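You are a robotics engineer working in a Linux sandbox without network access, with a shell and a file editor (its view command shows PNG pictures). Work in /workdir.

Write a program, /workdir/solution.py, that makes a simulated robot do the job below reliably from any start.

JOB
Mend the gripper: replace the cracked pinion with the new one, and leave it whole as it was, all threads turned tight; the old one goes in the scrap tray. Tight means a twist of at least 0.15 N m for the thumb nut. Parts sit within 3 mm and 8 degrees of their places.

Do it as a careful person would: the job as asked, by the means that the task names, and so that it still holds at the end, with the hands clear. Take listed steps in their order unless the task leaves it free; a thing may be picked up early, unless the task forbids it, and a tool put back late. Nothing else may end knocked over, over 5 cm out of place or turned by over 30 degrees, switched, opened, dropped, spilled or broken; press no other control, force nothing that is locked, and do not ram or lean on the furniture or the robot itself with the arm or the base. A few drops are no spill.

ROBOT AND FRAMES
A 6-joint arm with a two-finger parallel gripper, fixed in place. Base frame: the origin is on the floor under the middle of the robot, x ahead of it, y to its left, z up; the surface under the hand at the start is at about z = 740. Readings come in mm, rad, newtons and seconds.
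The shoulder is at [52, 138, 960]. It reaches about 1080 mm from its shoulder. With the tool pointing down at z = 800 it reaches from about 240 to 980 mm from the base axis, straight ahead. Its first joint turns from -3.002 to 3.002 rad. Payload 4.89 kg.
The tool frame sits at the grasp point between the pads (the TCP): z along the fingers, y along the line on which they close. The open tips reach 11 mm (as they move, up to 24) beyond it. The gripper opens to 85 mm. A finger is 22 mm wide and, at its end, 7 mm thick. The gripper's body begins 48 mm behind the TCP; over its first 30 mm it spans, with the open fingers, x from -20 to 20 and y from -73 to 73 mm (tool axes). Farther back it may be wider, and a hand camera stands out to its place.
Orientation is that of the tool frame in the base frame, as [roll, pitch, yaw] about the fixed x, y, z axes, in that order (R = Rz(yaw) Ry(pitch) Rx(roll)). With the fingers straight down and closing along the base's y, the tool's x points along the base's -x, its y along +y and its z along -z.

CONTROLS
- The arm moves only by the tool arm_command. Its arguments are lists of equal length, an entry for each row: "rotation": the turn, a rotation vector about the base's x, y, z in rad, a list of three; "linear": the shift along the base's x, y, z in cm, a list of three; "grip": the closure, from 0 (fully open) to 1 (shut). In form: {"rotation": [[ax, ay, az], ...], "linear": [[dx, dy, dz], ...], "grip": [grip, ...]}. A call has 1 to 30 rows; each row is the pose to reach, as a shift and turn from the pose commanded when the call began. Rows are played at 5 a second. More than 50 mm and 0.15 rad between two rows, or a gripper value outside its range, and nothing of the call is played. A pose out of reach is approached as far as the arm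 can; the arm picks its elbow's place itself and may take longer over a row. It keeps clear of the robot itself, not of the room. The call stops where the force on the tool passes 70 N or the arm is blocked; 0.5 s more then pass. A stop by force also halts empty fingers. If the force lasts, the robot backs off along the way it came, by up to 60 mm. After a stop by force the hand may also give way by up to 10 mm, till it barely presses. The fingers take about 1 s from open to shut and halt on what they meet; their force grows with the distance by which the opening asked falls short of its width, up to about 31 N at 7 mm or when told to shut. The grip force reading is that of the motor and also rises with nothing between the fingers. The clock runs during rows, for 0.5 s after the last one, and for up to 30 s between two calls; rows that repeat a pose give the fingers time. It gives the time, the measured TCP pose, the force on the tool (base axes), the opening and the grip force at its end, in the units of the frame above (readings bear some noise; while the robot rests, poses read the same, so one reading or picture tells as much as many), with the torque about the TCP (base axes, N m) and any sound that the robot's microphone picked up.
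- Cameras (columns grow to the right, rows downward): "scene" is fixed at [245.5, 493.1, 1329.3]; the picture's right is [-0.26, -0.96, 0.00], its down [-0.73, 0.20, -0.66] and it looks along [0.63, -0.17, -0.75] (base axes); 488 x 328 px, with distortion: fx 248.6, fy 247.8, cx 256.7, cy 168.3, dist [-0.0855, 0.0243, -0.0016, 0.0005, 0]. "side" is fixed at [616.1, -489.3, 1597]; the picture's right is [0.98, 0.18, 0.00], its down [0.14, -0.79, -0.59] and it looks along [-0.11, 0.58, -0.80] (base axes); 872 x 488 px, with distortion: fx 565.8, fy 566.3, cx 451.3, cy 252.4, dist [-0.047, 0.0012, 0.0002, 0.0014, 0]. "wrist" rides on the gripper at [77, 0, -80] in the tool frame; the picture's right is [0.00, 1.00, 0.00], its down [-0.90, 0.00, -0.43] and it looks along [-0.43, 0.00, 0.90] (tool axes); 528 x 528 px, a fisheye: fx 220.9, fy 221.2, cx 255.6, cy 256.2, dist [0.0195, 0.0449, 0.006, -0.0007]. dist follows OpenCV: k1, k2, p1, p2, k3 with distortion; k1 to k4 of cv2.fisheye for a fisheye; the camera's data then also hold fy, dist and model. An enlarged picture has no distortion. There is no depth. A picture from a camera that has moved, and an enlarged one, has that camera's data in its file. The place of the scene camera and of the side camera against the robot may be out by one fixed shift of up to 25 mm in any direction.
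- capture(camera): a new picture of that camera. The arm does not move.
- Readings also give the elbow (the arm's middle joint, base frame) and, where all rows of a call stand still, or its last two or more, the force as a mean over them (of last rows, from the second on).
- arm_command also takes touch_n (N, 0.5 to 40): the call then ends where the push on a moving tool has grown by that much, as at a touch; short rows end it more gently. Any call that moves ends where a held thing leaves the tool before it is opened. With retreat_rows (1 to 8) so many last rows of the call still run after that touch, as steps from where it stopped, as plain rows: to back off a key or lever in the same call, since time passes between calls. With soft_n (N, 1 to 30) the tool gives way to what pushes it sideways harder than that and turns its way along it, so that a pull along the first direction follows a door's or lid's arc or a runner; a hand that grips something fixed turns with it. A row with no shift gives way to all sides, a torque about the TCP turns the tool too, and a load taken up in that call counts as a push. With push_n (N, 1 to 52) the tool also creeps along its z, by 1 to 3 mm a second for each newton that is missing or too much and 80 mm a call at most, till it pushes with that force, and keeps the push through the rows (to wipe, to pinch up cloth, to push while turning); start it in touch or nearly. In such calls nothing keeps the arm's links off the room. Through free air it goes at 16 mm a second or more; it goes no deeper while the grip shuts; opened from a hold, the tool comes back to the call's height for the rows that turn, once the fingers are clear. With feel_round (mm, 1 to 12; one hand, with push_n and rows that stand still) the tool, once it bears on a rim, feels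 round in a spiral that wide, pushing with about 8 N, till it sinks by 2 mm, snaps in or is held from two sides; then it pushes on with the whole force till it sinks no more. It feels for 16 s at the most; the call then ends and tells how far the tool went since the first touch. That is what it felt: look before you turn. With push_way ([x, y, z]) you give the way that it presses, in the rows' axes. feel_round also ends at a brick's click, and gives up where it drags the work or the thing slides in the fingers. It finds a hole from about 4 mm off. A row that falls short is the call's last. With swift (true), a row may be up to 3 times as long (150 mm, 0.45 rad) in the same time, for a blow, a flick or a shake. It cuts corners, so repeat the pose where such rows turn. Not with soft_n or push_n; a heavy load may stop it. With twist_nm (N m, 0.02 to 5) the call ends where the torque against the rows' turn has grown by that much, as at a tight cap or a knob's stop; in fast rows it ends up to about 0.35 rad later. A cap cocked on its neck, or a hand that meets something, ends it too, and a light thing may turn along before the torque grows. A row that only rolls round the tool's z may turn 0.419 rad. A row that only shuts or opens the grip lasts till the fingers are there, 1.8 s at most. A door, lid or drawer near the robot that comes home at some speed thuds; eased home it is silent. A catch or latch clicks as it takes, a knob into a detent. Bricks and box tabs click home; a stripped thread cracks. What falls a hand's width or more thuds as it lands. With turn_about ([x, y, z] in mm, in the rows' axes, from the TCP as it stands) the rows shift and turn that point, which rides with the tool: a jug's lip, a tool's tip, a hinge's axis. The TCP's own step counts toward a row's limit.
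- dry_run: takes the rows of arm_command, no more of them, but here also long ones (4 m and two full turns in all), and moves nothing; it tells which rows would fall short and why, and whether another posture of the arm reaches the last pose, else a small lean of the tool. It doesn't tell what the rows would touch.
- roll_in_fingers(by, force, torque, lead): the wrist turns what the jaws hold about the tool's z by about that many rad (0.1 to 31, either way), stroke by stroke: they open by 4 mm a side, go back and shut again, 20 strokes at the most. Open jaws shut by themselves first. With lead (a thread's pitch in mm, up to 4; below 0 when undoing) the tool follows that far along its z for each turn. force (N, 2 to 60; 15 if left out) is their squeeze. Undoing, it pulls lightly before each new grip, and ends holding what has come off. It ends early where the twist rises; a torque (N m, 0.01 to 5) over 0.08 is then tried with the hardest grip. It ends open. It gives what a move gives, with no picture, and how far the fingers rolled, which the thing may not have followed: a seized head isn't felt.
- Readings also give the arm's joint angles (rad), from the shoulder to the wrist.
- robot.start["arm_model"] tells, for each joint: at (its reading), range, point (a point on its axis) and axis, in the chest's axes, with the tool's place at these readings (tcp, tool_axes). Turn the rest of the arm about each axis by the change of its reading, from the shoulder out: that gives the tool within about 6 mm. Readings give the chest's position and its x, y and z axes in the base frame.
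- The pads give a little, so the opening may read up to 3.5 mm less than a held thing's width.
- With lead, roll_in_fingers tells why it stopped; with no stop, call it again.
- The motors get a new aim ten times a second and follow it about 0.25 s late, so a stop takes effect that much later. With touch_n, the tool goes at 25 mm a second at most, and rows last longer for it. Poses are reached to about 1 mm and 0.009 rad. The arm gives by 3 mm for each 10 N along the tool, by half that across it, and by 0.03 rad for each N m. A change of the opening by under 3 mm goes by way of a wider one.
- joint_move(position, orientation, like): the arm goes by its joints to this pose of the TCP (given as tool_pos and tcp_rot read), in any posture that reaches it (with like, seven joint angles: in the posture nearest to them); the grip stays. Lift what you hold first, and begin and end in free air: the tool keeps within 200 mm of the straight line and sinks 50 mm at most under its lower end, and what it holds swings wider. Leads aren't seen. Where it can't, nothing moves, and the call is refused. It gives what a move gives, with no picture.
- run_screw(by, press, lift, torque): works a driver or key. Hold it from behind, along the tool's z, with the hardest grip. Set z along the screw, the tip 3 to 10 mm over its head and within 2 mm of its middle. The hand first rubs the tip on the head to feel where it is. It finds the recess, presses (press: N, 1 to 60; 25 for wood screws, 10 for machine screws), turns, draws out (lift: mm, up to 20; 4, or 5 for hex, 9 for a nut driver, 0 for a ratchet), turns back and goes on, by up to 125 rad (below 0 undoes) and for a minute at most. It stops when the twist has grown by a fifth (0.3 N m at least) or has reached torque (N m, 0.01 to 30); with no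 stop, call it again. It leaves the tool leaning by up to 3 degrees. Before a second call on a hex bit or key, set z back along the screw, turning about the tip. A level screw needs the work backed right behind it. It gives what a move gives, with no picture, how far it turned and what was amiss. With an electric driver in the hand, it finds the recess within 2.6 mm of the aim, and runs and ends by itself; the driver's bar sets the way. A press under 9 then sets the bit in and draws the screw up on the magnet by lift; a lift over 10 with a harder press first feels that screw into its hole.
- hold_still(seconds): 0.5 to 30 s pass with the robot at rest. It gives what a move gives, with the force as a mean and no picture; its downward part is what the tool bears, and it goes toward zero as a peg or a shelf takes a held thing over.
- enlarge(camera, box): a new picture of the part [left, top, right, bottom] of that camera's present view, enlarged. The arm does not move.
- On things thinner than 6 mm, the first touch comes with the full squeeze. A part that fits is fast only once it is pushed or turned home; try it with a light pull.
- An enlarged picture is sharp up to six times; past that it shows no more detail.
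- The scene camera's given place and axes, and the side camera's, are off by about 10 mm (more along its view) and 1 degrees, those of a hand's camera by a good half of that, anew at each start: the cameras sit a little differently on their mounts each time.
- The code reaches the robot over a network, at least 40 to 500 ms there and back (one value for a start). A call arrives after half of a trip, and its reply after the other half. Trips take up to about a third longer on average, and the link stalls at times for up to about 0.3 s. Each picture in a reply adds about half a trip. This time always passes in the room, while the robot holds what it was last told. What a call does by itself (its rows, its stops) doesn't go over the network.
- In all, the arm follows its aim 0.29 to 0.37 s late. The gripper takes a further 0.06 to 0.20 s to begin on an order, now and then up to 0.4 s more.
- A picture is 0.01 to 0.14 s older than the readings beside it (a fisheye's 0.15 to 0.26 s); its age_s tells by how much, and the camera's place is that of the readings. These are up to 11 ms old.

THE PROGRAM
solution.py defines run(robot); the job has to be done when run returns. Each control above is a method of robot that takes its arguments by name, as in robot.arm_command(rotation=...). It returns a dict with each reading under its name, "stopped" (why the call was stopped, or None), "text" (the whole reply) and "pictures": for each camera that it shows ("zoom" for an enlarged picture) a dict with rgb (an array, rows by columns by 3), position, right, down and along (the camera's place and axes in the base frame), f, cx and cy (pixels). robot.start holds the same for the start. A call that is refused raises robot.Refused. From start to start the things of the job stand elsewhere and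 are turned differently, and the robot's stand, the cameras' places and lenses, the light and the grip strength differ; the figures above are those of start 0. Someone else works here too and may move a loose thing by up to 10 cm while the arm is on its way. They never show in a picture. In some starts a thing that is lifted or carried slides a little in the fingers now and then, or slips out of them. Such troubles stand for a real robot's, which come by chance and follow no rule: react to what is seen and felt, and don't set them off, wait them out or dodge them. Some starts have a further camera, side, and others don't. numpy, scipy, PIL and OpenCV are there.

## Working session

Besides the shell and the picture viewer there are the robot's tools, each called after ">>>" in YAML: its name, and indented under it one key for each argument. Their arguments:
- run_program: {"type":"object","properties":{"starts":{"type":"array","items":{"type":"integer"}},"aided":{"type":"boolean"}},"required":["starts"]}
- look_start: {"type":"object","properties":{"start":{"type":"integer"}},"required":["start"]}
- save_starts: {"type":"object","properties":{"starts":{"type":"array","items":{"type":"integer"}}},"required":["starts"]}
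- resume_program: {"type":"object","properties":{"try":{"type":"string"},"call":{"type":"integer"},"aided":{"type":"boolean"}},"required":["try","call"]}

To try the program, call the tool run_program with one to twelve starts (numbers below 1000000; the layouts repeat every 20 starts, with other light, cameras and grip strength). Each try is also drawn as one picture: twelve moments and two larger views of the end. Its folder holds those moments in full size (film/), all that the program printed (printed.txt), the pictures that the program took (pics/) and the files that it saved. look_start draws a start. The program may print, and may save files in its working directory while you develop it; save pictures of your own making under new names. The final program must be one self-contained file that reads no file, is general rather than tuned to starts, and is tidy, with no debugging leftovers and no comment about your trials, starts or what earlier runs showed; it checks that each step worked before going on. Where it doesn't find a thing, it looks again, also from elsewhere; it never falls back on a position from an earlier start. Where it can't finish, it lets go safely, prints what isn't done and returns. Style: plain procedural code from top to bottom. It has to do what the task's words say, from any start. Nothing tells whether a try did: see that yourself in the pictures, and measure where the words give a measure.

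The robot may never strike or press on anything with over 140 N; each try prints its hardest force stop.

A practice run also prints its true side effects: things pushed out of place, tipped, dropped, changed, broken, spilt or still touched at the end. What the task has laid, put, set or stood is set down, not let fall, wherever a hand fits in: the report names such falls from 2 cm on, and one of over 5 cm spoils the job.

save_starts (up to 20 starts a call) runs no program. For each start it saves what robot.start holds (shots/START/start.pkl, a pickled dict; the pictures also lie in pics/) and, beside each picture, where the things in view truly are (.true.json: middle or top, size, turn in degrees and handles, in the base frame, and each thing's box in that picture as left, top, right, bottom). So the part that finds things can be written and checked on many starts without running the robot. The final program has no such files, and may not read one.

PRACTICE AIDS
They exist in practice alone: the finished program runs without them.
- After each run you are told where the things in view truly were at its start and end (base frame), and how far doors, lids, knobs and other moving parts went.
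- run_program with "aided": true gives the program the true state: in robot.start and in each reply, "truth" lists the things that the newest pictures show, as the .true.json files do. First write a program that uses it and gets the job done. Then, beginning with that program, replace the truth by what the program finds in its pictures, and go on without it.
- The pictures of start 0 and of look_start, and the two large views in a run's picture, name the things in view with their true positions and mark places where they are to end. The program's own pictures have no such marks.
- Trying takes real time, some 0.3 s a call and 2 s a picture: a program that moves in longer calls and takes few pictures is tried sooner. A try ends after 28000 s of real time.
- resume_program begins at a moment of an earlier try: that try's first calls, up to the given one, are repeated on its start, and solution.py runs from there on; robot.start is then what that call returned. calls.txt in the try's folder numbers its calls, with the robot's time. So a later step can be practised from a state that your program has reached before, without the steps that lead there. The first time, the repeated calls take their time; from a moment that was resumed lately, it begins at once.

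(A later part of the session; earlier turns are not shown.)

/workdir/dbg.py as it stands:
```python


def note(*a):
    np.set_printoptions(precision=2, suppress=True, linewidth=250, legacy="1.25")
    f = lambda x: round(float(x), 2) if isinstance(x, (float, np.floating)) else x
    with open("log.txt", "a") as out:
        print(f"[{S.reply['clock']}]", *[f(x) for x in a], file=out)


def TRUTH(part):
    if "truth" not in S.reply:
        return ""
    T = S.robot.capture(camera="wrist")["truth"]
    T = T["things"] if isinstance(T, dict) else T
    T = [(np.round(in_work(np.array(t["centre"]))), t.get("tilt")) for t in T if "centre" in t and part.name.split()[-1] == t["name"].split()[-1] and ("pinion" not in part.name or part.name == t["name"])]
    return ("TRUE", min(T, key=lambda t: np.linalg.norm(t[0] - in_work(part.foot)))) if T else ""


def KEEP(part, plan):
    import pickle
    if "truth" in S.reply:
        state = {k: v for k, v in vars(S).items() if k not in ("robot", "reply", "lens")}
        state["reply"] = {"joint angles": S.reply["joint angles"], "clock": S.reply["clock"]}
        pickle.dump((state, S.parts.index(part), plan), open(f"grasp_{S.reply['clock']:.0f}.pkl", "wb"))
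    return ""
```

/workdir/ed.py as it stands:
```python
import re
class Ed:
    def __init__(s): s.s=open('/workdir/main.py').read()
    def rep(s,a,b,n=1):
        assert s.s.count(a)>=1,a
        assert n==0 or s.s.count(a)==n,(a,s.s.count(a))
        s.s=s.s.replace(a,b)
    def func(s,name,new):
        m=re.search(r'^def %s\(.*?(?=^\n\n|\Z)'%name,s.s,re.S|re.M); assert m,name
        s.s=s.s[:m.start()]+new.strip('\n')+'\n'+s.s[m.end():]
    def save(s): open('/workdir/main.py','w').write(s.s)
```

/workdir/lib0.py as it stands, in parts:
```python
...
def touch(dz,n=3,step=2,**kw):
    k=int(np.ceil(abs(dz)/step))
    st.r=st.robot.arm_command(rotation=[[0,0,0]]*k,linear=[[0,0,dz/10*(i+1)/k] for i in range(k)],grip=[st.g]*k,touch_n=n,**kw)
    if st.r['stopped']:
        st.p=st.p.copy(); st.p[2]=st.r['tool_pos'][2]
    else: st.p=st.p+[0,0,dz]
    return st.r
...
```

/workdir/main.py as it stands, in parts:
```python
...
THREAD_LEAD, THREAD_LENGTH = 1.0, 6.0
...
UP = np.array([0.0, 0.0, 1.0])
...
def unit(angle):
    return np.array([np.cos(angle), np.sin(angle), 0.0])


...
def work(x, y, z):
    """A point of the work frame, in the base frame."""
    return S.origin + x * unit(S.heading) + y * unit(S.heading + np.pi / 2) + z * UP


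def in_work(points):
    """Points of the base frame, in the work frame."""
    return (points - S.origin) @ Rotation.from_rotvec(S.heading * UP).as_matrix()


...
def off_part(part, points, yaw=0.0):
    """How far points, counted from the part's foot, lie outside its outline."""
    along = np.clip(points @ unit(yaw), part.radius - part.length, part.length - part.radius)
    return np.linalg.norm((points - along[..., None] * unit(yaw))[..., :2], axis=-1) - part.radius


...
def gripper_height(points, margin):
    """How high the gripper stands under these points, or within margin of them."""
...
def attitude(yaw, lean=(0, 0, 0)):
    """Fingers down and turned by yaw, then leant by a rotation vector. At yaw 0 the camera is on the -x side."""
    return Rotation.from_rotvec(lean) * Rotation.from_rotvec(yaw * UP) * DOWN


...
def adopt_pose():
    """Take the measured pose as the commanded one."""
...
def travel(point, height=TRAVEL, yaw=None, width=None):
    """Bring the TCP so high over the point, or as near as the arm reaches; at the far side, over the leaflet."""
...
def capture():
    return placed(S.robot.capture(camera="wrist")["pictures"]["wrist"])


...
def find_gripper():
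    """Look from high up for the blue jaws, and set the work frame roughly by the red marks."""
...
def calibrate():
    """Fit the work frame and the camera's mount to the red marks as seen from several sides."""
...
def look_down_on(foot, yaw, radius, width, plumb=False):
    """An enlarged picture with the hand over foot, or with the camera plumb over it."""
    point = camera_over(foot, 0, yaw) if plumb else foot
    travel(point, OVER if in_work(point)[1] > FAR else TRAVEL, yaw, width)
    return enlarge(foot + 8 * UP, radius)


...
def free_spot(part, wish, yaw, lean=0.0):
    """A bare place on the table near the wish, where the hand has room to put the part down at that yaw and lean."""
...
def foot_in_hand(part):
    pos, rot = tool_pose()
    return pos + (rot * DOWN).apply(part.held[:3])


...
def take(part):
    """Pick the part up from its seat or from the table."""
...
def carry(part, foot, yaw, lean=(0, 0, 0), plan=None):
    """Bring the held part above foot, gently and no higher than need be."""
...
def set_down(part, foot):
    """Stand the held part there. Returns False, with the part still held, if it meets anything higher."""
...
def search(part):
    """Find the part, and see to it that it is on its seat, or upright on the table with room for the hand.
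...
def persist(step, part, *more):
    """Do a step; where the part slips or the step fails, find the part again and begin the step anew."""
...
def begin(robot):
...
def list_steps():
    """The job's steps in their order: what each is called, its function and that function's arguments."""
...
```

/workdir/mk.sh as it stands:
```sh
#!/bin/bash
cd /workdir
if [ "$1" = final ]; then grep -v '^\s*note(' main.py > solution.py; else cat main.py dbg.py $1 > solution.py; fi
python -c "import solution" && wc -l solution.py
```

View /workdir/runs/035_start61/film.png

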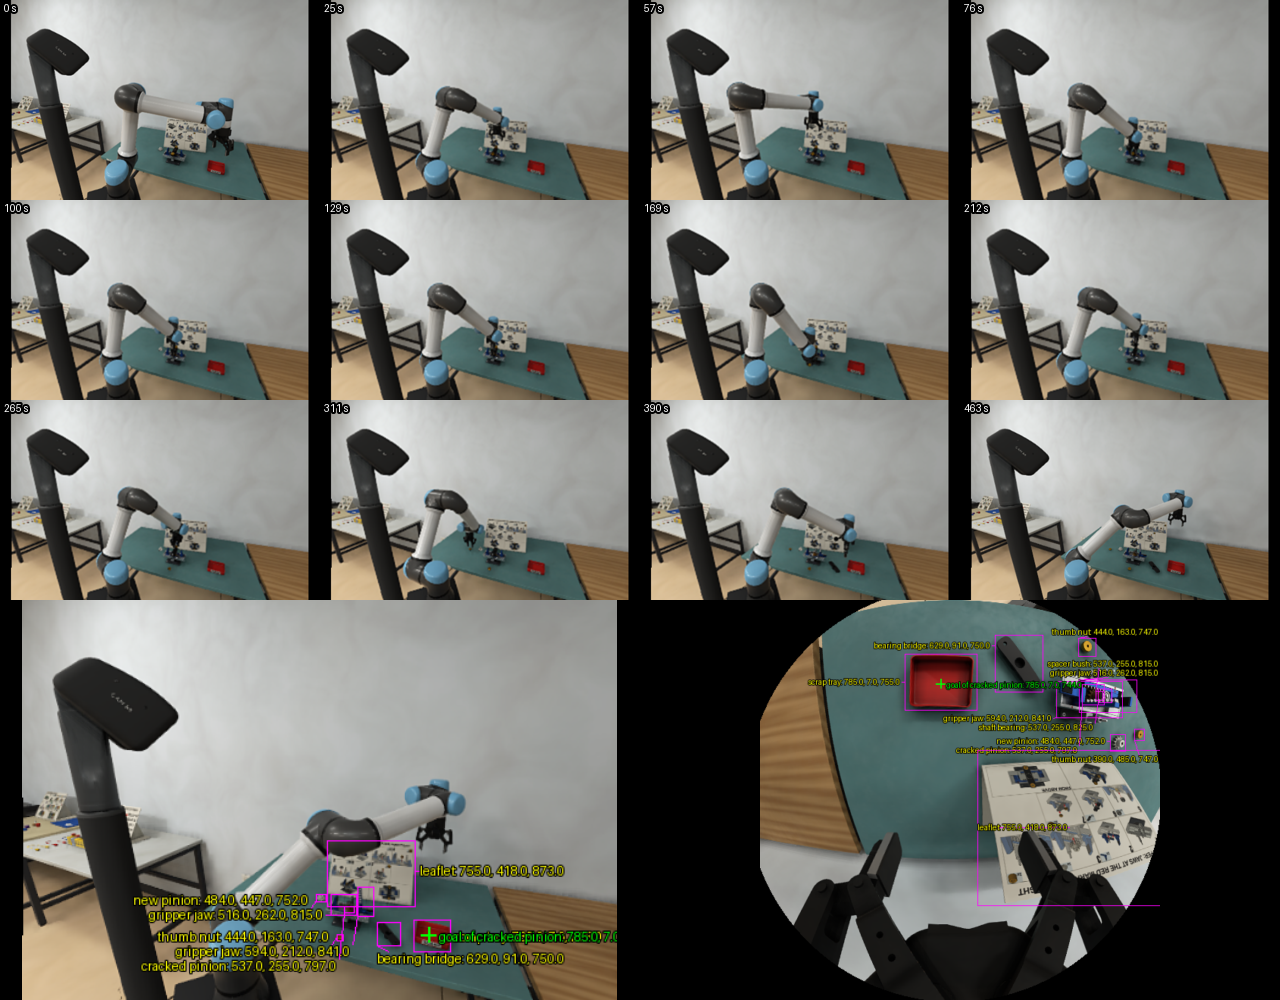

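```bash
cd /workdir
cp main.py main_035.py && python - <<'EOF'
from ed import Ed
e=Ed()
e.func("route",'''
def route(part, start, end):
    """Closely spaced points along the shortest way that leads as little as may be over the gripper and loose parts.

    Above all it keeps off the jaws, which are the gripper's highest parts and tip over at a touch.
    """
    def spaced(corners):
        legs = zip(corners, corners[1:])
        return np.concatenate([np.linspace(a, b, int(np.linalg.norm(b - a) / 3) + 2) for a, b in legs])

    def cost(track):
        under = gripper_height(track + sweep, part.radius).max(0)
        loose = [off_part(other, track + sweep - other.foot, other.yaw).min(0) < part.radius + 4
                 for other in S.parts if other is not part and not other.seated]
        return len(track) + 5 * (under > 0).sum() + 30 * (under >= JAW_TOP).sum() + 3 * np.sum(loose)

    extra = part.length - part.radius
    sweep = np.linspace(-extra, extra, 1 + extra // 8)[:, None, None] * unit(S.heading + np.pi / 2)
    start, end = (np.r_[point[:2], S.origin[2]] for point in (start, end))
    corners = [work(x, y, 0) for x in (-165, -125, -38, 38, 125, 215) for y in (-85 - extra / 2, 86 - extra)]
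    tracks = (spaced([start, *via, end]) for count in range(3) for via in itertools.permutations(corners, count))
    return min(tracks, key=cost)
''')
e.rep("(-62, 0, 13, 13, 108), (62, 0, 13, 13, 108)]","(-62, 0, 13, 13, JAW_TOP), (62, 0, 13, 13, JAW_TOP)]")
e.rep("THREAD_LEAD, THREAD_LENGTH = 1.0, 6.0\n","THREAD_LEAD, THREAD_LENGTH = 1.0, 6.0\nJAW_TOP = 108.0\n")
e.save()
EOF
sed -i 's/1 + extra \/\/ 8)/1 + int(extra \/ 8))/' main.py
cat > /tmp/rt.py <<'EOF'
import sys,time; sys.path.insert(0,'/workdir')
import numpy as np, solution as m
S=m.S; S.origin=np.array([570,150,740.]); S.heading=-np.pi/4; S.parts=[]
m.list_steps()
near,far,bridge,bearing,bush,old,new=S.parts
def show(p,a,b):
    t=time.process_time(); tr=m.in_work(m.route(p,a,b))[:,:2]
    d=np.diff(tr,axis=0); k=[0]+[i for i in range(len(d)) if np.linalg.norm(d[i])<1e-6]+[len(tr)-1]
    print(p.name,tr[k].round().astype(int).tolist(),round(time.process_time()-t,2))
for p,w in zip(S.parts,((0,-110),(-265,60),(215,-15),(-205,65),(150,-120),(350,0))):
    show(p,p.seat,m.work(*w,0)); p.seated=False; p.foot=m.work(*w,0); p.yaw=S.heading+np.pi/2
for p in (new,bush,bearing,bridge,near,far):
    show(p,p.foot,p.seat); p.seated=True
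bridge.seated=False
for w in ((-200,30),(150,20),(150,-100),(-150,-100)): show(bridge,m.work(*w,0),bridge.seat)
EOF
./mk.sh; python /tmp/rt.py; cat exp_big.py | head -70
```

```text
1328 solution.py
near thumb nut [[0, -52], [0, -110]] 0.11
far thumb nut [[0, 52], [-38, 86], [-265, 60]] 0.12
bearing bridge [[0, 0], [38, -109], [125, -109], [215, -15]] 0.21
bearing [[0, 0], [-125, 86], [-205, 65]] 0.11
spacer bush [[0, 0], [38, -85], [150, -120]] 0.1
cracked pinion [[0, 0], [38, 86], [215, 86], [350, 0]] 0.1
new pinion [[-220, 0], [-125, 86], [-38, 86], [0, 0]] 0.08
spacer bush [[150, -120], [38, -85], [0, 0]] 0.08
bearing [[-205, 65], [-125, 86], [0, 0]] 0.09
bearing bridge [[215, -15], [125, -109], [38, -109], [0, 0]] 0.17
near thumb nut [[0, -110], [0, -52]] 0.09
far thumb nut [[-265, 60], [-38, 86], [0, 52]] 0.1
bearing bridge [[-200, 30], [-125, -109], [-38, -109], [0, 0]] 0.18
bearing bridge [[150, 20], [125, -109], [38, -109], [0, 0]] 0.17
bearing bridge [[150, -100], [125, -109], [38, -109], [0, 0]] 0.17
bearing bridge [[-150, -100], [-125, -109], [-38, -109], [0, 0]] 0.17


import os, sys, pickle
RNG = np.random.default_rng(int.from_bytes(os.urandom(4), "little"))
real_play, real_look, real_locate = play, look_down_on, locate
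ARMED = []


def look_down_on(foot, yaw, radius, width, plumb=False):
    view = real_look(foot, yaw, radius, width, plumb)
    T = S.robot.capture(camera="wrist")["truth"]
    T = T["things"] if isinstance(T, dict) else T
    pickle.dump((view, foot, yaw, T, S.origin, S.heading), open(f"view_{S.reply['clock']:.0f}.pkl", "wb"))
    return view


def play(rows, **options):
    part = S.holding
    if ARMED and sys._getframe(1).f_code.co_name == "carry":
        ARMED.clear()
        rows = rows[:RNG.integers(4, len(rows) - 1)]
        if len(rows) > 30:
            real_play(rows[:-30]); rows = rows[-30:]
        back = attitude(S.yaw, S.lean).inv()
        S.reply = S.robot.arm_command(rotation=[(attitude(*r[1:]) * back).as_rotvec().tolist() for r in rows],
                                      linear=[((r[0] - S.pos) / 10).tolist() for r in rows],
                                      grip=[1] * (len(rows) - 2) + [1 - (part.width + 10) / 85] * 2)
        adopt_pose()
        S.grip = 1 - (part.width + 10) / 85
        note("INJECT", part.name, in_work(foot_in_hand(part)))
        S.robot.hold_still(seconds=6)
        note("  lies", TRUTH(part))
        raise Slipped(f"the {part.name} was let fall")
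    return real_play(rows, **options)



def drop_once(part, done, goal):
    if not done:
        take(part)
        done.append(1)
        ARMED.append(1)
        carry(part, goal, S.heading + (part.approach if goal is part.seat else np.pi / 2))


def locate(part):
    last = part.foot
    T = TRUTH(part)
    if T:
        look_down_on(work(*T[1][0][:2], 0), S.heading, part.length + 25, 85, True)
    for place in sorted(likely_places(part, survey(last)), key=lambda place: np.linalg.norm(place - last))[:2]:
        if found_at(part, place):
            return
    if np.linalg.norm(in_work(last)[:2]) < 170 and found_on_gripper(part):
        return
    note("NOT FOUND", TRUTH(part))
    raise Lost("not found")


def run(robot):
    begin(robot)
    find_gripper()
    calibrate()
    nuts = [new_part("near thumb nut", NUT, -52, 88, True), new_part("far thumb nut", NUT, 52, 88, True)]
    stack = [new_part("bearing bridge", BRIDGE, 0, 82, False), new_part("bearing", BEARING, 0, 81, False),
             new_part("spacer bush", BUSH, 0, 69, True)]
    old, new = new_part("cracked pinion", PINION, 0, 45, True), new_part("new pinion", PINION, 0, 45, False)
    new.foot, new.seated = work(-220, 0, 0), False
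    try:
        real_locate(new)
```

```bash
cd /workdir && cat > exp_bridge.py <<'EOF'


import os, sys, pickle
RNG = np.random.default_rng(int.from_bytes(os.urandom(4), "little"))
real_play, real_route = play, route
ARMED, MODE = [], ["y"]


def route(part, start, end):
    if MODE[0] == "x" and "bridge" in part.name:
        start, end = (np.r_[point[:2], S.origin[2]] for point in (start, end))
        return np.linspace(start, end, int(np.linalg.norm(end - start) / 3) + 2)
    return real_route(part, start, end)


def truth_all(names):
    T = S.robot.capture(camera="wrist")["truth"]
    T = T["things"] if isinstance(T, dict) else T
    return [(t["name"][-6:], np.round(in_work(np.array(t["centre"]))).astype(int).tolist(), t.get("tilt")) for t in T if "centre" in t and t["name"] in names]


def play(rows, **options):
    part = S.holding
    if ARMED and sys._getframe(1).f_code.co_name == "carry":
        way = ARMED.pop()
        if MODE[0] == "x":
            rows = [(r[0] + 14 * UP * (in_work(r[0])[2] > 138), r[1], r[2]) for r in rows]
        high = [i for i, r in enumerate(rows) if in_work(r[0])[2] > 85 and 6 < np.linalg.norm(in_work(r[0])[:2]) and 0 < i < len(rows) - 3]
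        rows = rows[:RNG.choice(high) + 3]
        if len(rows) > 30:
            real_play(rows[:-30]); rows = rows[-30:]
        back = attitude(S.yaw, S.lean).inv()
        S.reply = S.robot.arm_command(rotation=[(attitude(*r[1:]) * back).as_rotvec().tolist() for r in rows],
                                      linear=[((r[0] - S.pos) / 10).tolist() for r in rows],
                                      grip=[1] * (len(rows) - 3) + [1 - (part.width + 8) / 85] * 3)
        adopt_pose()
        S.grip = 1 - (part.width + 8) / 85
        at = in_work(foot_in_hand(part)).round()
        S.robot.hold_still(seconds=3)
        part.foot, S.holding, part.lost = foot_in_hand(part), None, True
        travel(work(0, 40, 0), 260, S.heading + np.pi / 2, 85)
        T = truth_all(["bearing bridge", "gripper jaw"])
        note("INJECT", MODE[0], way, at, T)
        for t in T:
            if t[0] == "bridge":
                view = look_down_on(work(*t[1][:2], 0), S.heading, part.length + 25, 85, True)
                full = S.robot.capture(camera="wrist")["truth"]
                pickle.dump((view, full, S.origin, S.heading), open(f"view_{S.reply['clock']:.0f}.pkl", "wb"))
        raise EOFError
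    return real_play(rows, **options)


def run(robot):
    begin(robot)
    find_gripper()
    calibrate()
    steps = list_steps()
    bridge = S.parts[2]
    try:
        for _, function, *arguments in steps[:3]:
            function(*arguments)
        for k in range(5):
            MODE[0] = RNG.choice(["x", "y", "y"])
            way = "out" if bridge.seated else "in"
            take(bridge)
            ARMED.append(way)
            try:
                carry(bridge, work(215, -15, 0) if way == "out" else bridge.seat, S.heading + np.pi / 2)
            except EOFError:
                pass
            MODE[0] = "y"
            search(bridge)
            note("RECOVERED")
            if k % 2:
                persist(install, bridge) if not bridge.seated else 0
            elif not bridge.seated:
                take(bridge); set_down(bridge, free_spot(bridge, (215, -15), S.heading + np.pi / 2))
    except Trouble as t:
        note("END", t)
EOF
./mk.sh exp_bridge.py
```

```text
1407 solution.py
```

>>> run_program:
  starts: [0,2,3,5,6,7,9,10,12,13,14,15]
  aided: true

```text
start 0: the program ran to its end; ended at 693 s after 408 calls; force stops 0; side effects: none; picture: runs/036_start0/film.png
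truly, at the start (base frame, mm): gripper jaw middle [552.0, 156.0, 815.0], turned -45.0 degrees; gripper jaw middle [594.0, 141.0, 815.0], turned 135.0 degrees; new pinion middle [323.0, 320.0, 752.0], turned -69.0 degrees; bearing bridge middle [573.0, 148.0, 832.0], turned -45.0 degrees; thumb nut middle [536.0, 112.0, 835.0], turned -45.0 degrees; thumb nut middle [610.0, 185.0, 835.0], turned -45.0 degrees; cracked pinion middle [573.0, 148.0, 797.0], turned -45.0 degrees; scrap top [820.0, -99.0, 744.0], turned -48.0 degrees; leaflet middle [798.0, 355.0, 873.0], turned -63.0 degrees
truly, at the end (base frame, mm): gripper jaw middle [552.0, 156.0, 815.0], turned -45.0 degrees; gripper jaw middle [594.0, 141.0, 815.0], turned 135.0 degrees; new pinion middle [323.0, 320.0, 752.0], turned -69.0 degrees; spacer bush middle [573.0, 148.0, 815.0], turned -45.0 degrees; shaft bearing middle [573.0, 149.0, 825.0], turned -44.0 degrees; bearing bridge middle [570.0, 2.0, 757.0], turned -132.0 degrees; thumb nut middle [481.0, 57.0, 747.0], turned -142.0 degrees; thumb nut middle [430.0, 378.0, 747.0], turned -142.0 degrees; cracked pinion middle [573.0, 148.0, 797.0], turned -45.0 degrees; scrap top [820.0, -99.0, 744.0], turned -48.0 degrees; scrap tray middle [820.0, -99.0, 755.0], turned -48.0 degrees; leaflet middle [798.0, 355.0, 873.0], turned -63.0 degrees

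start 2: the program ran to its end; ended at 798 s after 445 calls; force stops 0; side effects: none; picture: runs/036_start2/film.png
truly, at the start (base frame, mm): gripper jaw middle [623.0, 156.0, 815.0], turned -45.0 degrees; gripper jaw middle [664.0, 141.0, 815.0], turned 135.0 degrees; new pinion middle [416.0, 362.0, 752.0], turned -157.0 degrees; bearing bridge middle [643.0, 148.0, 832.0], turned -45.0 degrees; thumb nut middle [607.0, 112.0, 835.0], turned -45.0 degrees; thumb nut middle [680.0, 185.0, 835.0], turned -45.0 degrees; cracked pinion middle [643.0, 148.0, 797.0], turned -45.0 degrees; scrap top [891.0, -99.0, 744.0], turned -48.0 degrees
truly, at the end (base frame, mm): gripper jaw middle [623.0, 156.0, 815.0], turned -45.0 degrees; gripper jaw middle [665.0, 141.0, 815.0], turned 135.0 degrees; new pinion middle [416.0, 362.0, 752.0], turned -157.0 degrees; spacer bush middle [643.0, 148.0, 815.0], turned -45.0 degrees; shaft bearing middle [643.0, 148.0, 825.0], turned -45.0 degrees; bearing bridge middle [661.0, 114.0, 805.0], turned -28.0 degrees; thumb nut middle [552.0, 57.0, 747.0], turned -142.0 degrees; thumb nut middle [501.0, 381.0, 747.0], turned -141.0 degrees; cracked pinion middle [643.0, 148.0, 797.0], turned -45.0 degrees; scrap top [891.0, -99.0, 744.0], turned -48.0 degrees; scrap tray middle [891.0, -99.0, 755.0], turned -48.0 degrees; leaflet middle [958.0, 350.0, 873.0], turned -41.0 degrees

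start 3: the program ran to its end; ended at 465 s after 248 calls; force stops 0; side effects: none; picture: runs/036_start3/film.png
truly, at the start (base frame, mm): gripper jaw middle [658.0, 120.0, 815.0], turned -45.0 degrees; gripper jaw middle [700.0, 106.0, 815.0], turned 135.0 degrees; new pinion middle [386.0, 324.0, 752.0], turned 114.0 degrees; bearing bridge middle [679.0, 113.0, 832.0], turned -45.0 degrees; thumb nut middle [642.0, 76.0, 835.0], turned -45.0 degrees; thumb nut middle [716.0, 150.0, 835.0], turned -45.0 degrees; cracked pinion middle [679.0, 113.0, 797.0], turned -45.0 degrees; scrap top [926.0, -135.0, 744.0], turned -48.0 degrees
truly, at the end (base frame, mm): gripper jaw middle [658.0, 120.0, 815.0], turned -45.0 degrees; gripper jaw middle [700.0, 106.0, 815.0], turned 135.0 degrees; new pinion middle [386.0, 324.0, 752.0], turned 114.0 degrees; spacer bush middle [679.0, 113.0, 815.0], turned -45.0 degrees; shaft bearing middle [679.0, 113.0, 825.0], turned -45.0 degrees; bearing bridge middle [702.0, -58.0, 750.0], turned 60.0 degrees; thumb nut middle [588.0, 22.0, 747.0], turned -141.0 degrees; thumb nut middle [535.0, 340.0, 747.0], turned -143.0 degrees; cracked pinion middle [679.0, 113.0, 797.0], turned -45.0 degrees; scrap top [926.0, -135.0, 744.0], turned -48.0 degrees; scrap tray middle [926.0, -135.0, 755.0], turned -48.0 degrees; leaflet middle [1029.0, 292.0, 873.0], turned -43.0 degrees

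start 5: the program ran to its end; ended at 497 s after 257 calls; force stops 0; side effects: none; picture: runs/036_start5/film.png
truly, at the start (base frame, mm): gripper jaw middle [587.0, 120.0, 815.0], turned -45.0 degrees; gripper jaw middle [629.0, 106.0, 815.0], turned 135.0 degrees; new pinion middle [483.0, 241.0, 752.0], turned -6.0 degrees; bearing bridge middle [608.0, 113.0, 832.0], turned -45.0 degrees; thumb nut middle [571.0, 76.0, 835.0], turned -45.0 degrees; thumb nut middle [645.0, 150.0, 835.0], turned -45.0 degrees; cracked pinion middle [608.0, 113.0, 797.0], turned -45.0 degrees; scrap top [856.0, -135.0, 744.0], turned -48.0 degrees
truly, at the end (base frame, mm): gripper jaw middle [587.0, 120.0, 815.0], turned -45.0 degrees; gripper jaw middle [629.0, 106.0, 815.0], turned 135.0 degrees; new pinion middle [483.0, 241.0, 752.0], turned -6.0 degrees; spacer bush middle [608.0, 113.0, 815.0], turned -45.0 degrees; shaft bearing middle [608.0, 113.0, 825.0], turned -45.0 degrees; bearing bridge middle [623.0, 12.0, 750.0], turned 64.0 degrees; thumb nut middle [516.0, 22.0, 747.0], turned -141.0 degrees; thumb nut middle [560.0, 259.0, 747.0], turned -94.0 degrees; cracked pinion middle [608.0, 113.0, 797.0], turned -45.0 degrees; scrap top [856.0, -135.0, 744.0], turned -48.0 degrees; scrap tray middle [856.0, -135.0, 755.0], turned -48.0 degrees; leaflet middle [910.0, 303.0, 873.0], turned -60.0 degrees
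Trying again, as the far thumb nut slipped out of the fingers.

start 6: the program ran to its end; ended at 438 s after 228 calls; force stops 0; side effects: none; picture: runs/036_start6/film.png
truly, at the start (base frame, mm): gripper jaw middle [658.0, 120.0, 815.0], turned -45.0 degrees; gripper jaw middle [700.0, 106.0, 815.0], turned 135.0 degrees; new pinion middle [572.0, 357.0, 752.0], turned 92.0 degrees; bearing bridge middle [679.0, 113.0, 832.0], turned -45.0 degrees; thumb nut middle [642.0, 76.0, 835.0], turned -45.0 degrees; thumb nut middle [716.0, 150.0, 835.0], turned -45.0 degrees; cracked pinion middle [679.0, 113.0, 797.0], turned -45.0 degrees; scrap top [926.0, -135.0, 744.0], turned -48.0 degrees
truly, at the end (base frame, mm): gripper jaw middle [658.0, 120.0, 815.0], turned -45.0 degrees; gripper jaw middle [700.0, 106.0, 815.0], turned 135.0 degrees; new pinion middle [572.0, 357.0, 752.0], turned 92.0 degrees; shaft bearing middle [679.0, 113.0, 825.0], turned -45.0 degrees; bearing bridge middle [666.0, -23.0, 758.0], turned -174.0 degrees; thumb nut middle [587.0, 21.0, 747.0], turned -141.0 degrees; thumb nut middle [513.0, 341.0, 747.0], turned -141.0 degrees; cracked pinion middle [679.0, 113.0, 797.0], turned -45.0 degrees; scrap top [926.0, -135.0, 744.0], turned -48.0 degrees; leaflet middle [934.0, 212.0, 873.0], turned -63.0 degrees; scrap tray middle [926.0, -135.0, 755.0], turned -48.0 degrees

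start 7: the program ran to its end; ended at 396 s after 228 calls; force stops 0; side effects: none; picture: runs/036_start7/film.png
truly, at the start (base frame, mm): gripper jaw middle [481.0, 227.0, 815.0], turned -45.0 degrees; gripper jaw middle [523.0, 212.0, 815.0], turned 135.0 degrees; new pinion middle [359.0, 393.0, 752.0], turned 44.0 degrees; bearing bridge middle [502.0, 219.0, 832.0], turned -45.0 degrees; thumb nut middle [465.0, 182.0, 835.0], turned -45.0 degrees; thumb nut middle [539.0, 256.0, 835.0], turned -45.0 degrees; cracked pinion middle [502.0, 219.0, 797.0], turned -45.0 degrees; scrap top [750.0, -28.0, 744.0], turned -48.0 degrees; scrap tray middle [750.0, -28.0, 755.0], turned -48.0 degrees
truly, at the end (base frame, mm): gripper jaw middle [481.0, 227.0, 815.0], turned -45.0 degrees; gripper jaw middle [523.0, 212.0, 815.0], turned 135.0 degrees; new pinion middle [359.0, 393.0, 752.0], turned 44.0 degrees; spacer bush middle [502.0, 219.0, 815.0], turned -45.0 degrees; shaft bearing middle [502.0, 219.0, 825.0], turned -45.0 degrees; bearing bridge middle [499.0, 87.0, 757.0], turned 61.0 degrees; thumb nut middle [410.0, 127.0, 747.0], turned -142.0 degrees; thumb nut middle [354.0, 451.0, 747.0], turned -141.0 degrees; cracked pinion middle [502.0, 219.0, 797.0], turned -45.0 degrees; scrap top [750.0, -28.0, 744.0], turned -48.0 degrees; scrap tray middle [750.0, -28.0, 755.0], turned -48.0 degrees; leaflet middle [663.0, 427.0, 873.0], turned -40.0 degrees

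start 9: the program ran to its end; ended at 421 s after 239 calls; force stops 0; side effects: none; picture: runs/036_start9/film.png
truly, at the start (base frame, mm): gripper jaw middle [517.0, 120.0, 815.0], turned -45.0 degrees; gripper jaw middle [558.0, 106.0, 815.0], turned 135.0 degrees; new pinion middle [294.0, 365.0, 752.0], turned 48.0 degrees; bearing bridge middle [537.0, 113.0, 832.0], turned -45.0 degrees; thumb nut middle [501.0, 76.0, 835.0], turned -45.0 degrees; thumb nut middle [574.0, 150.0, 835.0], turned -45.0 degrees; cracked pinion middle [537.0, 113.0, 797.0], turned -45.0 degrees; scrap top [785.0, -135.0, 744.0], turned -48.0 degrees
truly, at the end (base frame, mm): gripper jaw middle [517.0, 120.0, 815.0], turned -45.0 degrees; gripper jaw middle [558.0, 106.0, 815.0], turned 135.0 degrees; new pinion middle [294.0, 365.0, 752.0], turned 48.0 degrees; spacer bush middle [537.0, 113.0, 815.0], turned -45.0 degrees; shaft bearing middle [538.0, 113.0, 825.0], turned -45.0 degrees; bearing bridge middle [478.0, 30.0, 750.0], turned 128.0 degrees; thumb nut middle [445.0, 22.0, 747.0], turned -142.0 degrees; thumb nut middle [390.0, 345.0, 747.0], turned -143.0 degrees; cracked pinion middle [537.0, 113.0, 797.0], turned -45.0 degrees; scrap top [785.0, -135.0, 744.0], turned -48.0 degrees; leaflet middle [748.0, 246.0, 873.0], turned -59.0 degrees; scrap tray middle [785.0, -135.0, 755.0], turned -48.0 degrees

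start 10: the program ran to its end; ended at 916 s after 542 calls; force stops 0; side effects: none; picture: runs/036_start10/film.png
truly, at the start (base frame, mm): gripper jaw middle [623.0, 156.0, 815.0], turned -45.0 degrees; gripper jaw middle [664.0, 141.0, 815.0], turned 135.0 degrees; new pinion middle [451.0, 224.0, 752.0], turned 21.0 degrees; bearing bridge middle [643.0, 148.0, 832.0], turned -45.0 degrees; thumb nut middle [607.0, 112.0, 835.0], turned -45.0 degrees; thumb nut middle [680.0, 185.0, 835.0], turned -45.0 degrees; cracked pinion middle [643.0, 148.0, 797.0], turned -45.0 degrees; scrap top [891.0, -99.0, 744.0], turned -48.0 degrees
truly, at the end (base frame, mm): gripper jaw middle [623.0, 156.0, 815.0], turned -45.0 degrees; gripper jaw middle [664.0, 141.0, 815.0], turned 135.0 degrees; new pinion middle [451.0, 224.0, 752.0], turned 21.0 degrees; spacer bush middle [643.0, 149.0, 815.0], turned -45.0 degrees; shaft bearing middle [644.0, 149.0, 825.0], turned -45.0 degrees; bearing bridge middle [667.0, 125.0, 799.0], turned -45.0 degrees; thumb nut middle [551.0, 57.0, 747.0], turned -140.0 degrees; thumb nut middle [497.0, 377.0, 747.0], turned -141.0 degrees; cracked pinion middle [643.0, 149.0, 797.0], turned -45.0 degrees; scrap top [891.0, -99.0, 744.0], turned -48.0 degrees; leaflet middle [918.0, 268.0, 873.0], turned -53.0 degrees; scrap tray middle [891.0, -99.0, 755.0], turned -48.0 degrees

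start 12: the program ran to its end; ended at 488 s after 250 calls; force stops 0; side effects: none; picture: runs/036_start12/film.png
truly, at the start (base frame, mm): gripper jaw middle [552.0, 226.0, 815.0], turned -45.0 degrees; gripper jaw middle [594.0, 212.0, 815.0], turned 135.0 degrees; new pinion middle [405.0, 274.0, 752.0], turned 146.0 degrees; bearing bridge middle [573.0, 219.0, 832.0], turned -45.0 degrees; thumb nut middle [536.0, 182.0, 835.0], turned -45.0 degrees; thumb nut middle [610.0, 256.0, 835.0], turned -45.0 degrees; cracked pinion middle [573.0, 219.0, 797.0], turned -45.0 degrees; scrap top [820.0, -28.0, 744.0], turned -48.0 degrees
truly, at the end (base frame, mm): gripper jaw middle [552.0, 226.0, 815.0], turned -45.0 degrees; gripper jaw middle [594.0, 211.0, 815.0], turned 135.0 degrees; new pinion middle [405.0, 274.0, 752.0], turned 146.0 degrees; spacer bush middle [573.0, 219.0, 815.0], turned -46.0 degrees; shaft bearing middle [573.0, 219.0, 825.0], turned -46.0 degrees; bearing bridge middle [555.0, 117.0, 760.0], turned -169.0 degrees; thumb nut middle [482.0, 127.0, 747.0], turned -141.0 degrees; thumb nut middle [428.0, 448.0, 747.0], turned 85.0 degrees; cracked pinion middle [573.0, 219.0, 797.0], turned -46.0 degrees; scrap top [820.0, -28.0, 744.0], turned -48.0 degrees; scrap tray middle [820.0, -28.0, 755.0], turned -48.0 degrees; leaflet middle [882.0, 383.0, 873.0], turned -32.0 degrees

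start 13: the program ran to its end; ended at 777 s after 386 calls; force stops 0; side effects: none; picture: runs/036_start13/film.png
truly, at the start (base frame, mm): gripper jaw middle [552.0, 227.0, 815.0], turned -45.0 degrees; gripper jaw middle [594.0, 212.0, 815.0], turned 135.0 degrees; new pinion middle [477.0, 334.0, 752.0], turned -176.0 degrees; bearing bridge middle [573.0, 219.0, 832.0], turned -45.0 degrees; thumb nut middle [536.0, 182.0, 835.0], turned -45.0 degrees; thumb nut middle [610.0, 256.0, 835.0], turned -45.0 degrees; cracked pinion middle [573.0, 219.0, 797.0], turned -45.0 degrees; scrap top [820.0, -28.0, 744.0], turned -48.0 degrees
truly, at the end (base frame, mm): gripper jaw middle [552.0, 226.0, 815.0], turned -45.0 degrees; gripper jaw middle [593.0, 213.0, 815.0], turned 135.0 degrees; new pinion middle [477.0, 334.0, 752.0], turned -176.0 degrees; spacer bush middle [573.0, 219.0, 815.0], turned -43.0 degrees; shaft bearing middle [573.0, 219.0, 825.0], turned -43.0 degrees; bearing bridge middle [598.0, 196.0, 801.0], turned 137.0 degrees; thumb nut middle [480.0, 127.0, 747.0], turned -142.0 degrees; thumb nut middle [426.0, 446.0, 747.0], turned -141.0 degrees; cracked pinion middle [573.0, 219.0, 797.0], turned -44.0 degrees; scrap top [820.0, -28.0, 744.0], turned -48.0 degrees; scrap tray middle [820.0, -28.0, 755.0], turned -48.0 degrees; leaflet middle [726.0, 438.0, 873.0], turned -30.0 degrees

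start 14: the program ran to its end; ended at 608 s after 352 calls; force stops 0; side effects: none; picture: runs/036_start14/film.png
truly, at the start (base frame, mm): gripper jaw middle [481.0, 156.0, 815.0], turned -45.0 degrees; gripper jaw middle [523.0, 141.0, 815.0], turned 135.0 degrees; new pinion middle [308.0, 147.0, 752.0], turned -93.0 degrees; bearing bridge middle [502.0, 148.0, 832.0], turned -45.0 degrees; thumb nut middle [465.0, 112.0, 835.0], turned -45.0 degrees; thumb nut middle [539.0, 185.0, 835.0], turned -45.0 degrees; cracked pinion middle [502.0, 148.0, 797.0], turned -45.0 degrees; scrap top [750.0, -99.0, 744.0], turned -48.0 degrees
truly, at the end (base frame, mm): gripper jaw middle [481.0, 156.0, 815.0], turned -45.0 degrees; gripper jaw middle [523.0, 141.0, 815.0], turned 135.0 degrees; new pinion middle [308.0, 147.0, 752.0], turned -93.0 degrees; spacer bush middle [502.0, 148.0, 815.0], turned -45.0 degrees; shaft bearing middle [502.0, 148.0, 825.0], turned -45.0 degrees; bearing bridge middle [462.0, 59.0, 779.0], turned -37.0 degrees; thumb nut middle [409.0, 56.0, 747.0], turned -142.0 degrees; thumb nut middle [359.0, 380.0, 747.0], turned -142.0 degrees; cracked pinion middle [502.0, 148.0, 797.0], turned -45.0 degrees; scrap top [750.0, -99.0, 744.0], turned -48.0 degrees; scrap tray middle [750.0, -99.0, 755.0], turned -48.0 degrees; leaflet middle [715.0, 341.0, 873.0], turned -30.0 degrees

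start 15: the program ran to its end; ended at 1198 s after 676 calls; force stops 0; side effects: none; picture: runs/036_start15/film.png
truly, at the start (base frame, mm): gripper jaw middle [623.0, 227.0, 815.0], turned -45.0 degrees; gripper jaw middle [664.0, 212.0, 815.0], turned 135.0 degrees; new pinion middle [541.0, 382.0, 752.0], turned -56.0 degrees; bearing bridge middle [643.0, 219.0, 832.0], turned -45.0 degrees; thumb nut middle [607.0, 182.0, 835.0], turned -45.0 degrees; thumb nut middle [680.0, 256.0, 835.0], turned -45.0 degrees; cracked pinion middle [643.0, 219.0, 797.0], turned -45.0 degrees; scrap top [891.0, -28.0, 744.0], turned -48.0 degrees
truly, at the end (base frame, mm): gripper jaw middle [623.0, 227.0, 815.0], turned -45.0 degrees; gripper jaw middle [664.0, 212.0, 815.0], turned 135.0 degrees; new pinion middle [541.0, 382.0, 752.0], turned -56.0 degrees; spacer bush middle [643.0, 219.0, 815.0], turned -45.0 degrees; shaft bearing middle [644.0, 219.0, 825.0], turned -44.0 degrees; bearing bridge middle [755.0, 28.0, 750.0], turned 135.0 degrees; thumb nut middle [551.0, 127.0, 747.0], turned -141.0 degrees; thumb nut middle [502.0, 448.0, 747.0], turned -142.0 degrees; cracked pinion middle [643.0, 219.0, 797.0], turned -45.0 degrees; scrap top [893.0, -29.0, 744.0], turned -47.0 degrees; scrap tray middle [893.0, -29.0, 755.0], turned -47.0 degrees
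```

```bash
cd /workdir; for d in runs/036_start*; do echo "== $d"; grep -E "INJECT|RECOVERED|END" $d/log.txt | sed -E "s/ +/ /g; s/^\[[0-9.]+\] //; s/\('er jaw', \[-?(19|20|21), -?[0-9]+, 75\], 0\),? ?//g; s/INJECT //" | tr '\n' ';' | cut -c1-700; echo; done
```

```text
== runs/036_start0
y out [ 109. -110. 50.] [('bridge', [81, -109, 10], 0)];RECOVERED;x in [111. -25. 102.] [('bridge', [115, -28, 10], 0)];RECOVERED;y out [ 27. -76. 114.] [('bridge', [102, -106, 17], 99)];END the bearing bridge was not found;

== runs/036_start10
x out [131. -9. 62.] [('bridge', [116, -6, 10], 0)];RECOVERED;y in [ 4. -12. 111.] [('bridge', [103, -103, 10], 0)];RECOVERED;y out [ 104. -109. 64.] [('bridge', [79, -107, 10], 0)];RECOVERED;x in [ 12. -2. 111.] [('bridge', [33, 0, 59], 153)];END the bearing bridge was not found;

== runs/036_start12
y out [ 26. -74. 115.] [('bridge', [60, -85, 20], 157)];END the bearing bridge was not found;

== runs/036_start13
x out [140. -10. 40.] [('bridge', [167, -10, 10], 0)];RECOVERED;x in [ 49. -11. 132.] [('er jaw', [18, 9, 75], 0), ('bridge', [150, -13, 10], 0)];RECOVERED;x out [ 81. -5. 131.] [('bridge', [34, 2, 61], 161)];END the bearing bridge was not found;

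== runs/036_start14
y out [ 70. -108. 64.] [('bridge', [39, -105, 15], 4)];RECOVERED;y in [ 21. -62. 112.] [('bridge', [35, -91, 39], 27)];END the bearing bridge was not found;

== runs/036_start15
y out [ 36. -103. 65.] [('bridge', [57, -105, 15], 4)];RECOVERED;y in [ 31. -92. 76.] [('bridge', [47, -112, 14], 4)];RECOVERED;y out [ 70. -111. 64.] [('bridge', [47, -106, 15], 4)];RECOVERED;x in [ 94. -25. 130.] [('bridge', [250, -6, 10], 0)];RECOVERED;y out [ 29. -80. 103.] [('bridge', [108, -112, 10], 0)];RECOVERED;

== runs/036_start2
x out [115. -8. 93.] [('bridge', [173, -11, 10], 0)];RECOVERED;y in [ 27. -76. 106.] [('bridge', [42, -109, 15], 4)];RECOVERED;x out [ 94. -6. 131.] [('bridge', [37, -12, 65], 170)];END the bearing bridge was not found;

== runs/036_start3
y out [ 29. -85. 92.] [('bridge', [137, -105, 10], 180)];END the bearing bridge was not found;

== runs/036_start5
y out [ 27. -74. 113.] [('bridge', [82, -61, 10], 180)];END the bearing bridge was not found;

== runs/036_start6
y out [ 33. -95. 73.] [('bridge', [87, -105, 18], 117)];END the bearing bridge was not found;

== runs/036_start7
y out [ 24. -69. 112.] [('bridge', [91, -96, 17], 99)];END the bearing bridge was not found;

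== runs/036_start9
y out [ 41. -109. 64.] [('bridge', [17, -101, 10], 178)];END the bearing bridge was not found;
```

```bash
cd /workdir
python - <<'EOF'
from ed import Ed
e=Ed()
e.rep("Above all it keeps off the jaws, which are the gripper's highest parts and tip over at a touch.","Above all it keeps off the jaws, which lie loose in the housing.")
e.rep("wishes = (0, -110),","wishes = (-35, -110),")
e.rep("JAW_TOP = 108.0\n","JAW_TOP = 108.0                 # the height of the jaws, the gripper's highest parts\n")
e.save()
EOF
cp main.py main_037.py; ./mk.sh final; grep -nE "note|TRUTH|pickle|open\(|truth" solution.py; awk 'length>120' solution.py; python -m pyflakes solution.py 2>&1 | head; python /tmp/rt.py | head -6
```

```text
1281 solution.py
python3.13: No module named pyflakes
near thumb nut [[0, -52], [0, -110]] 0.09
far thumb nut [[0, 52], [-38, 86], [-265, 60]] 0.09
bearing bridge [[0, 0], [38, -109], [125, -109], [215, -15]] 0.18
bearing [[0, 0], [-125, 86], [-205, 65]] 0.08
spacer bush [[0, 0], [38, -85], [150, -120]] 0.08
cracked pinion [[0, 0], [38, 86], [215, 86], [350, 0]] 0.09
```

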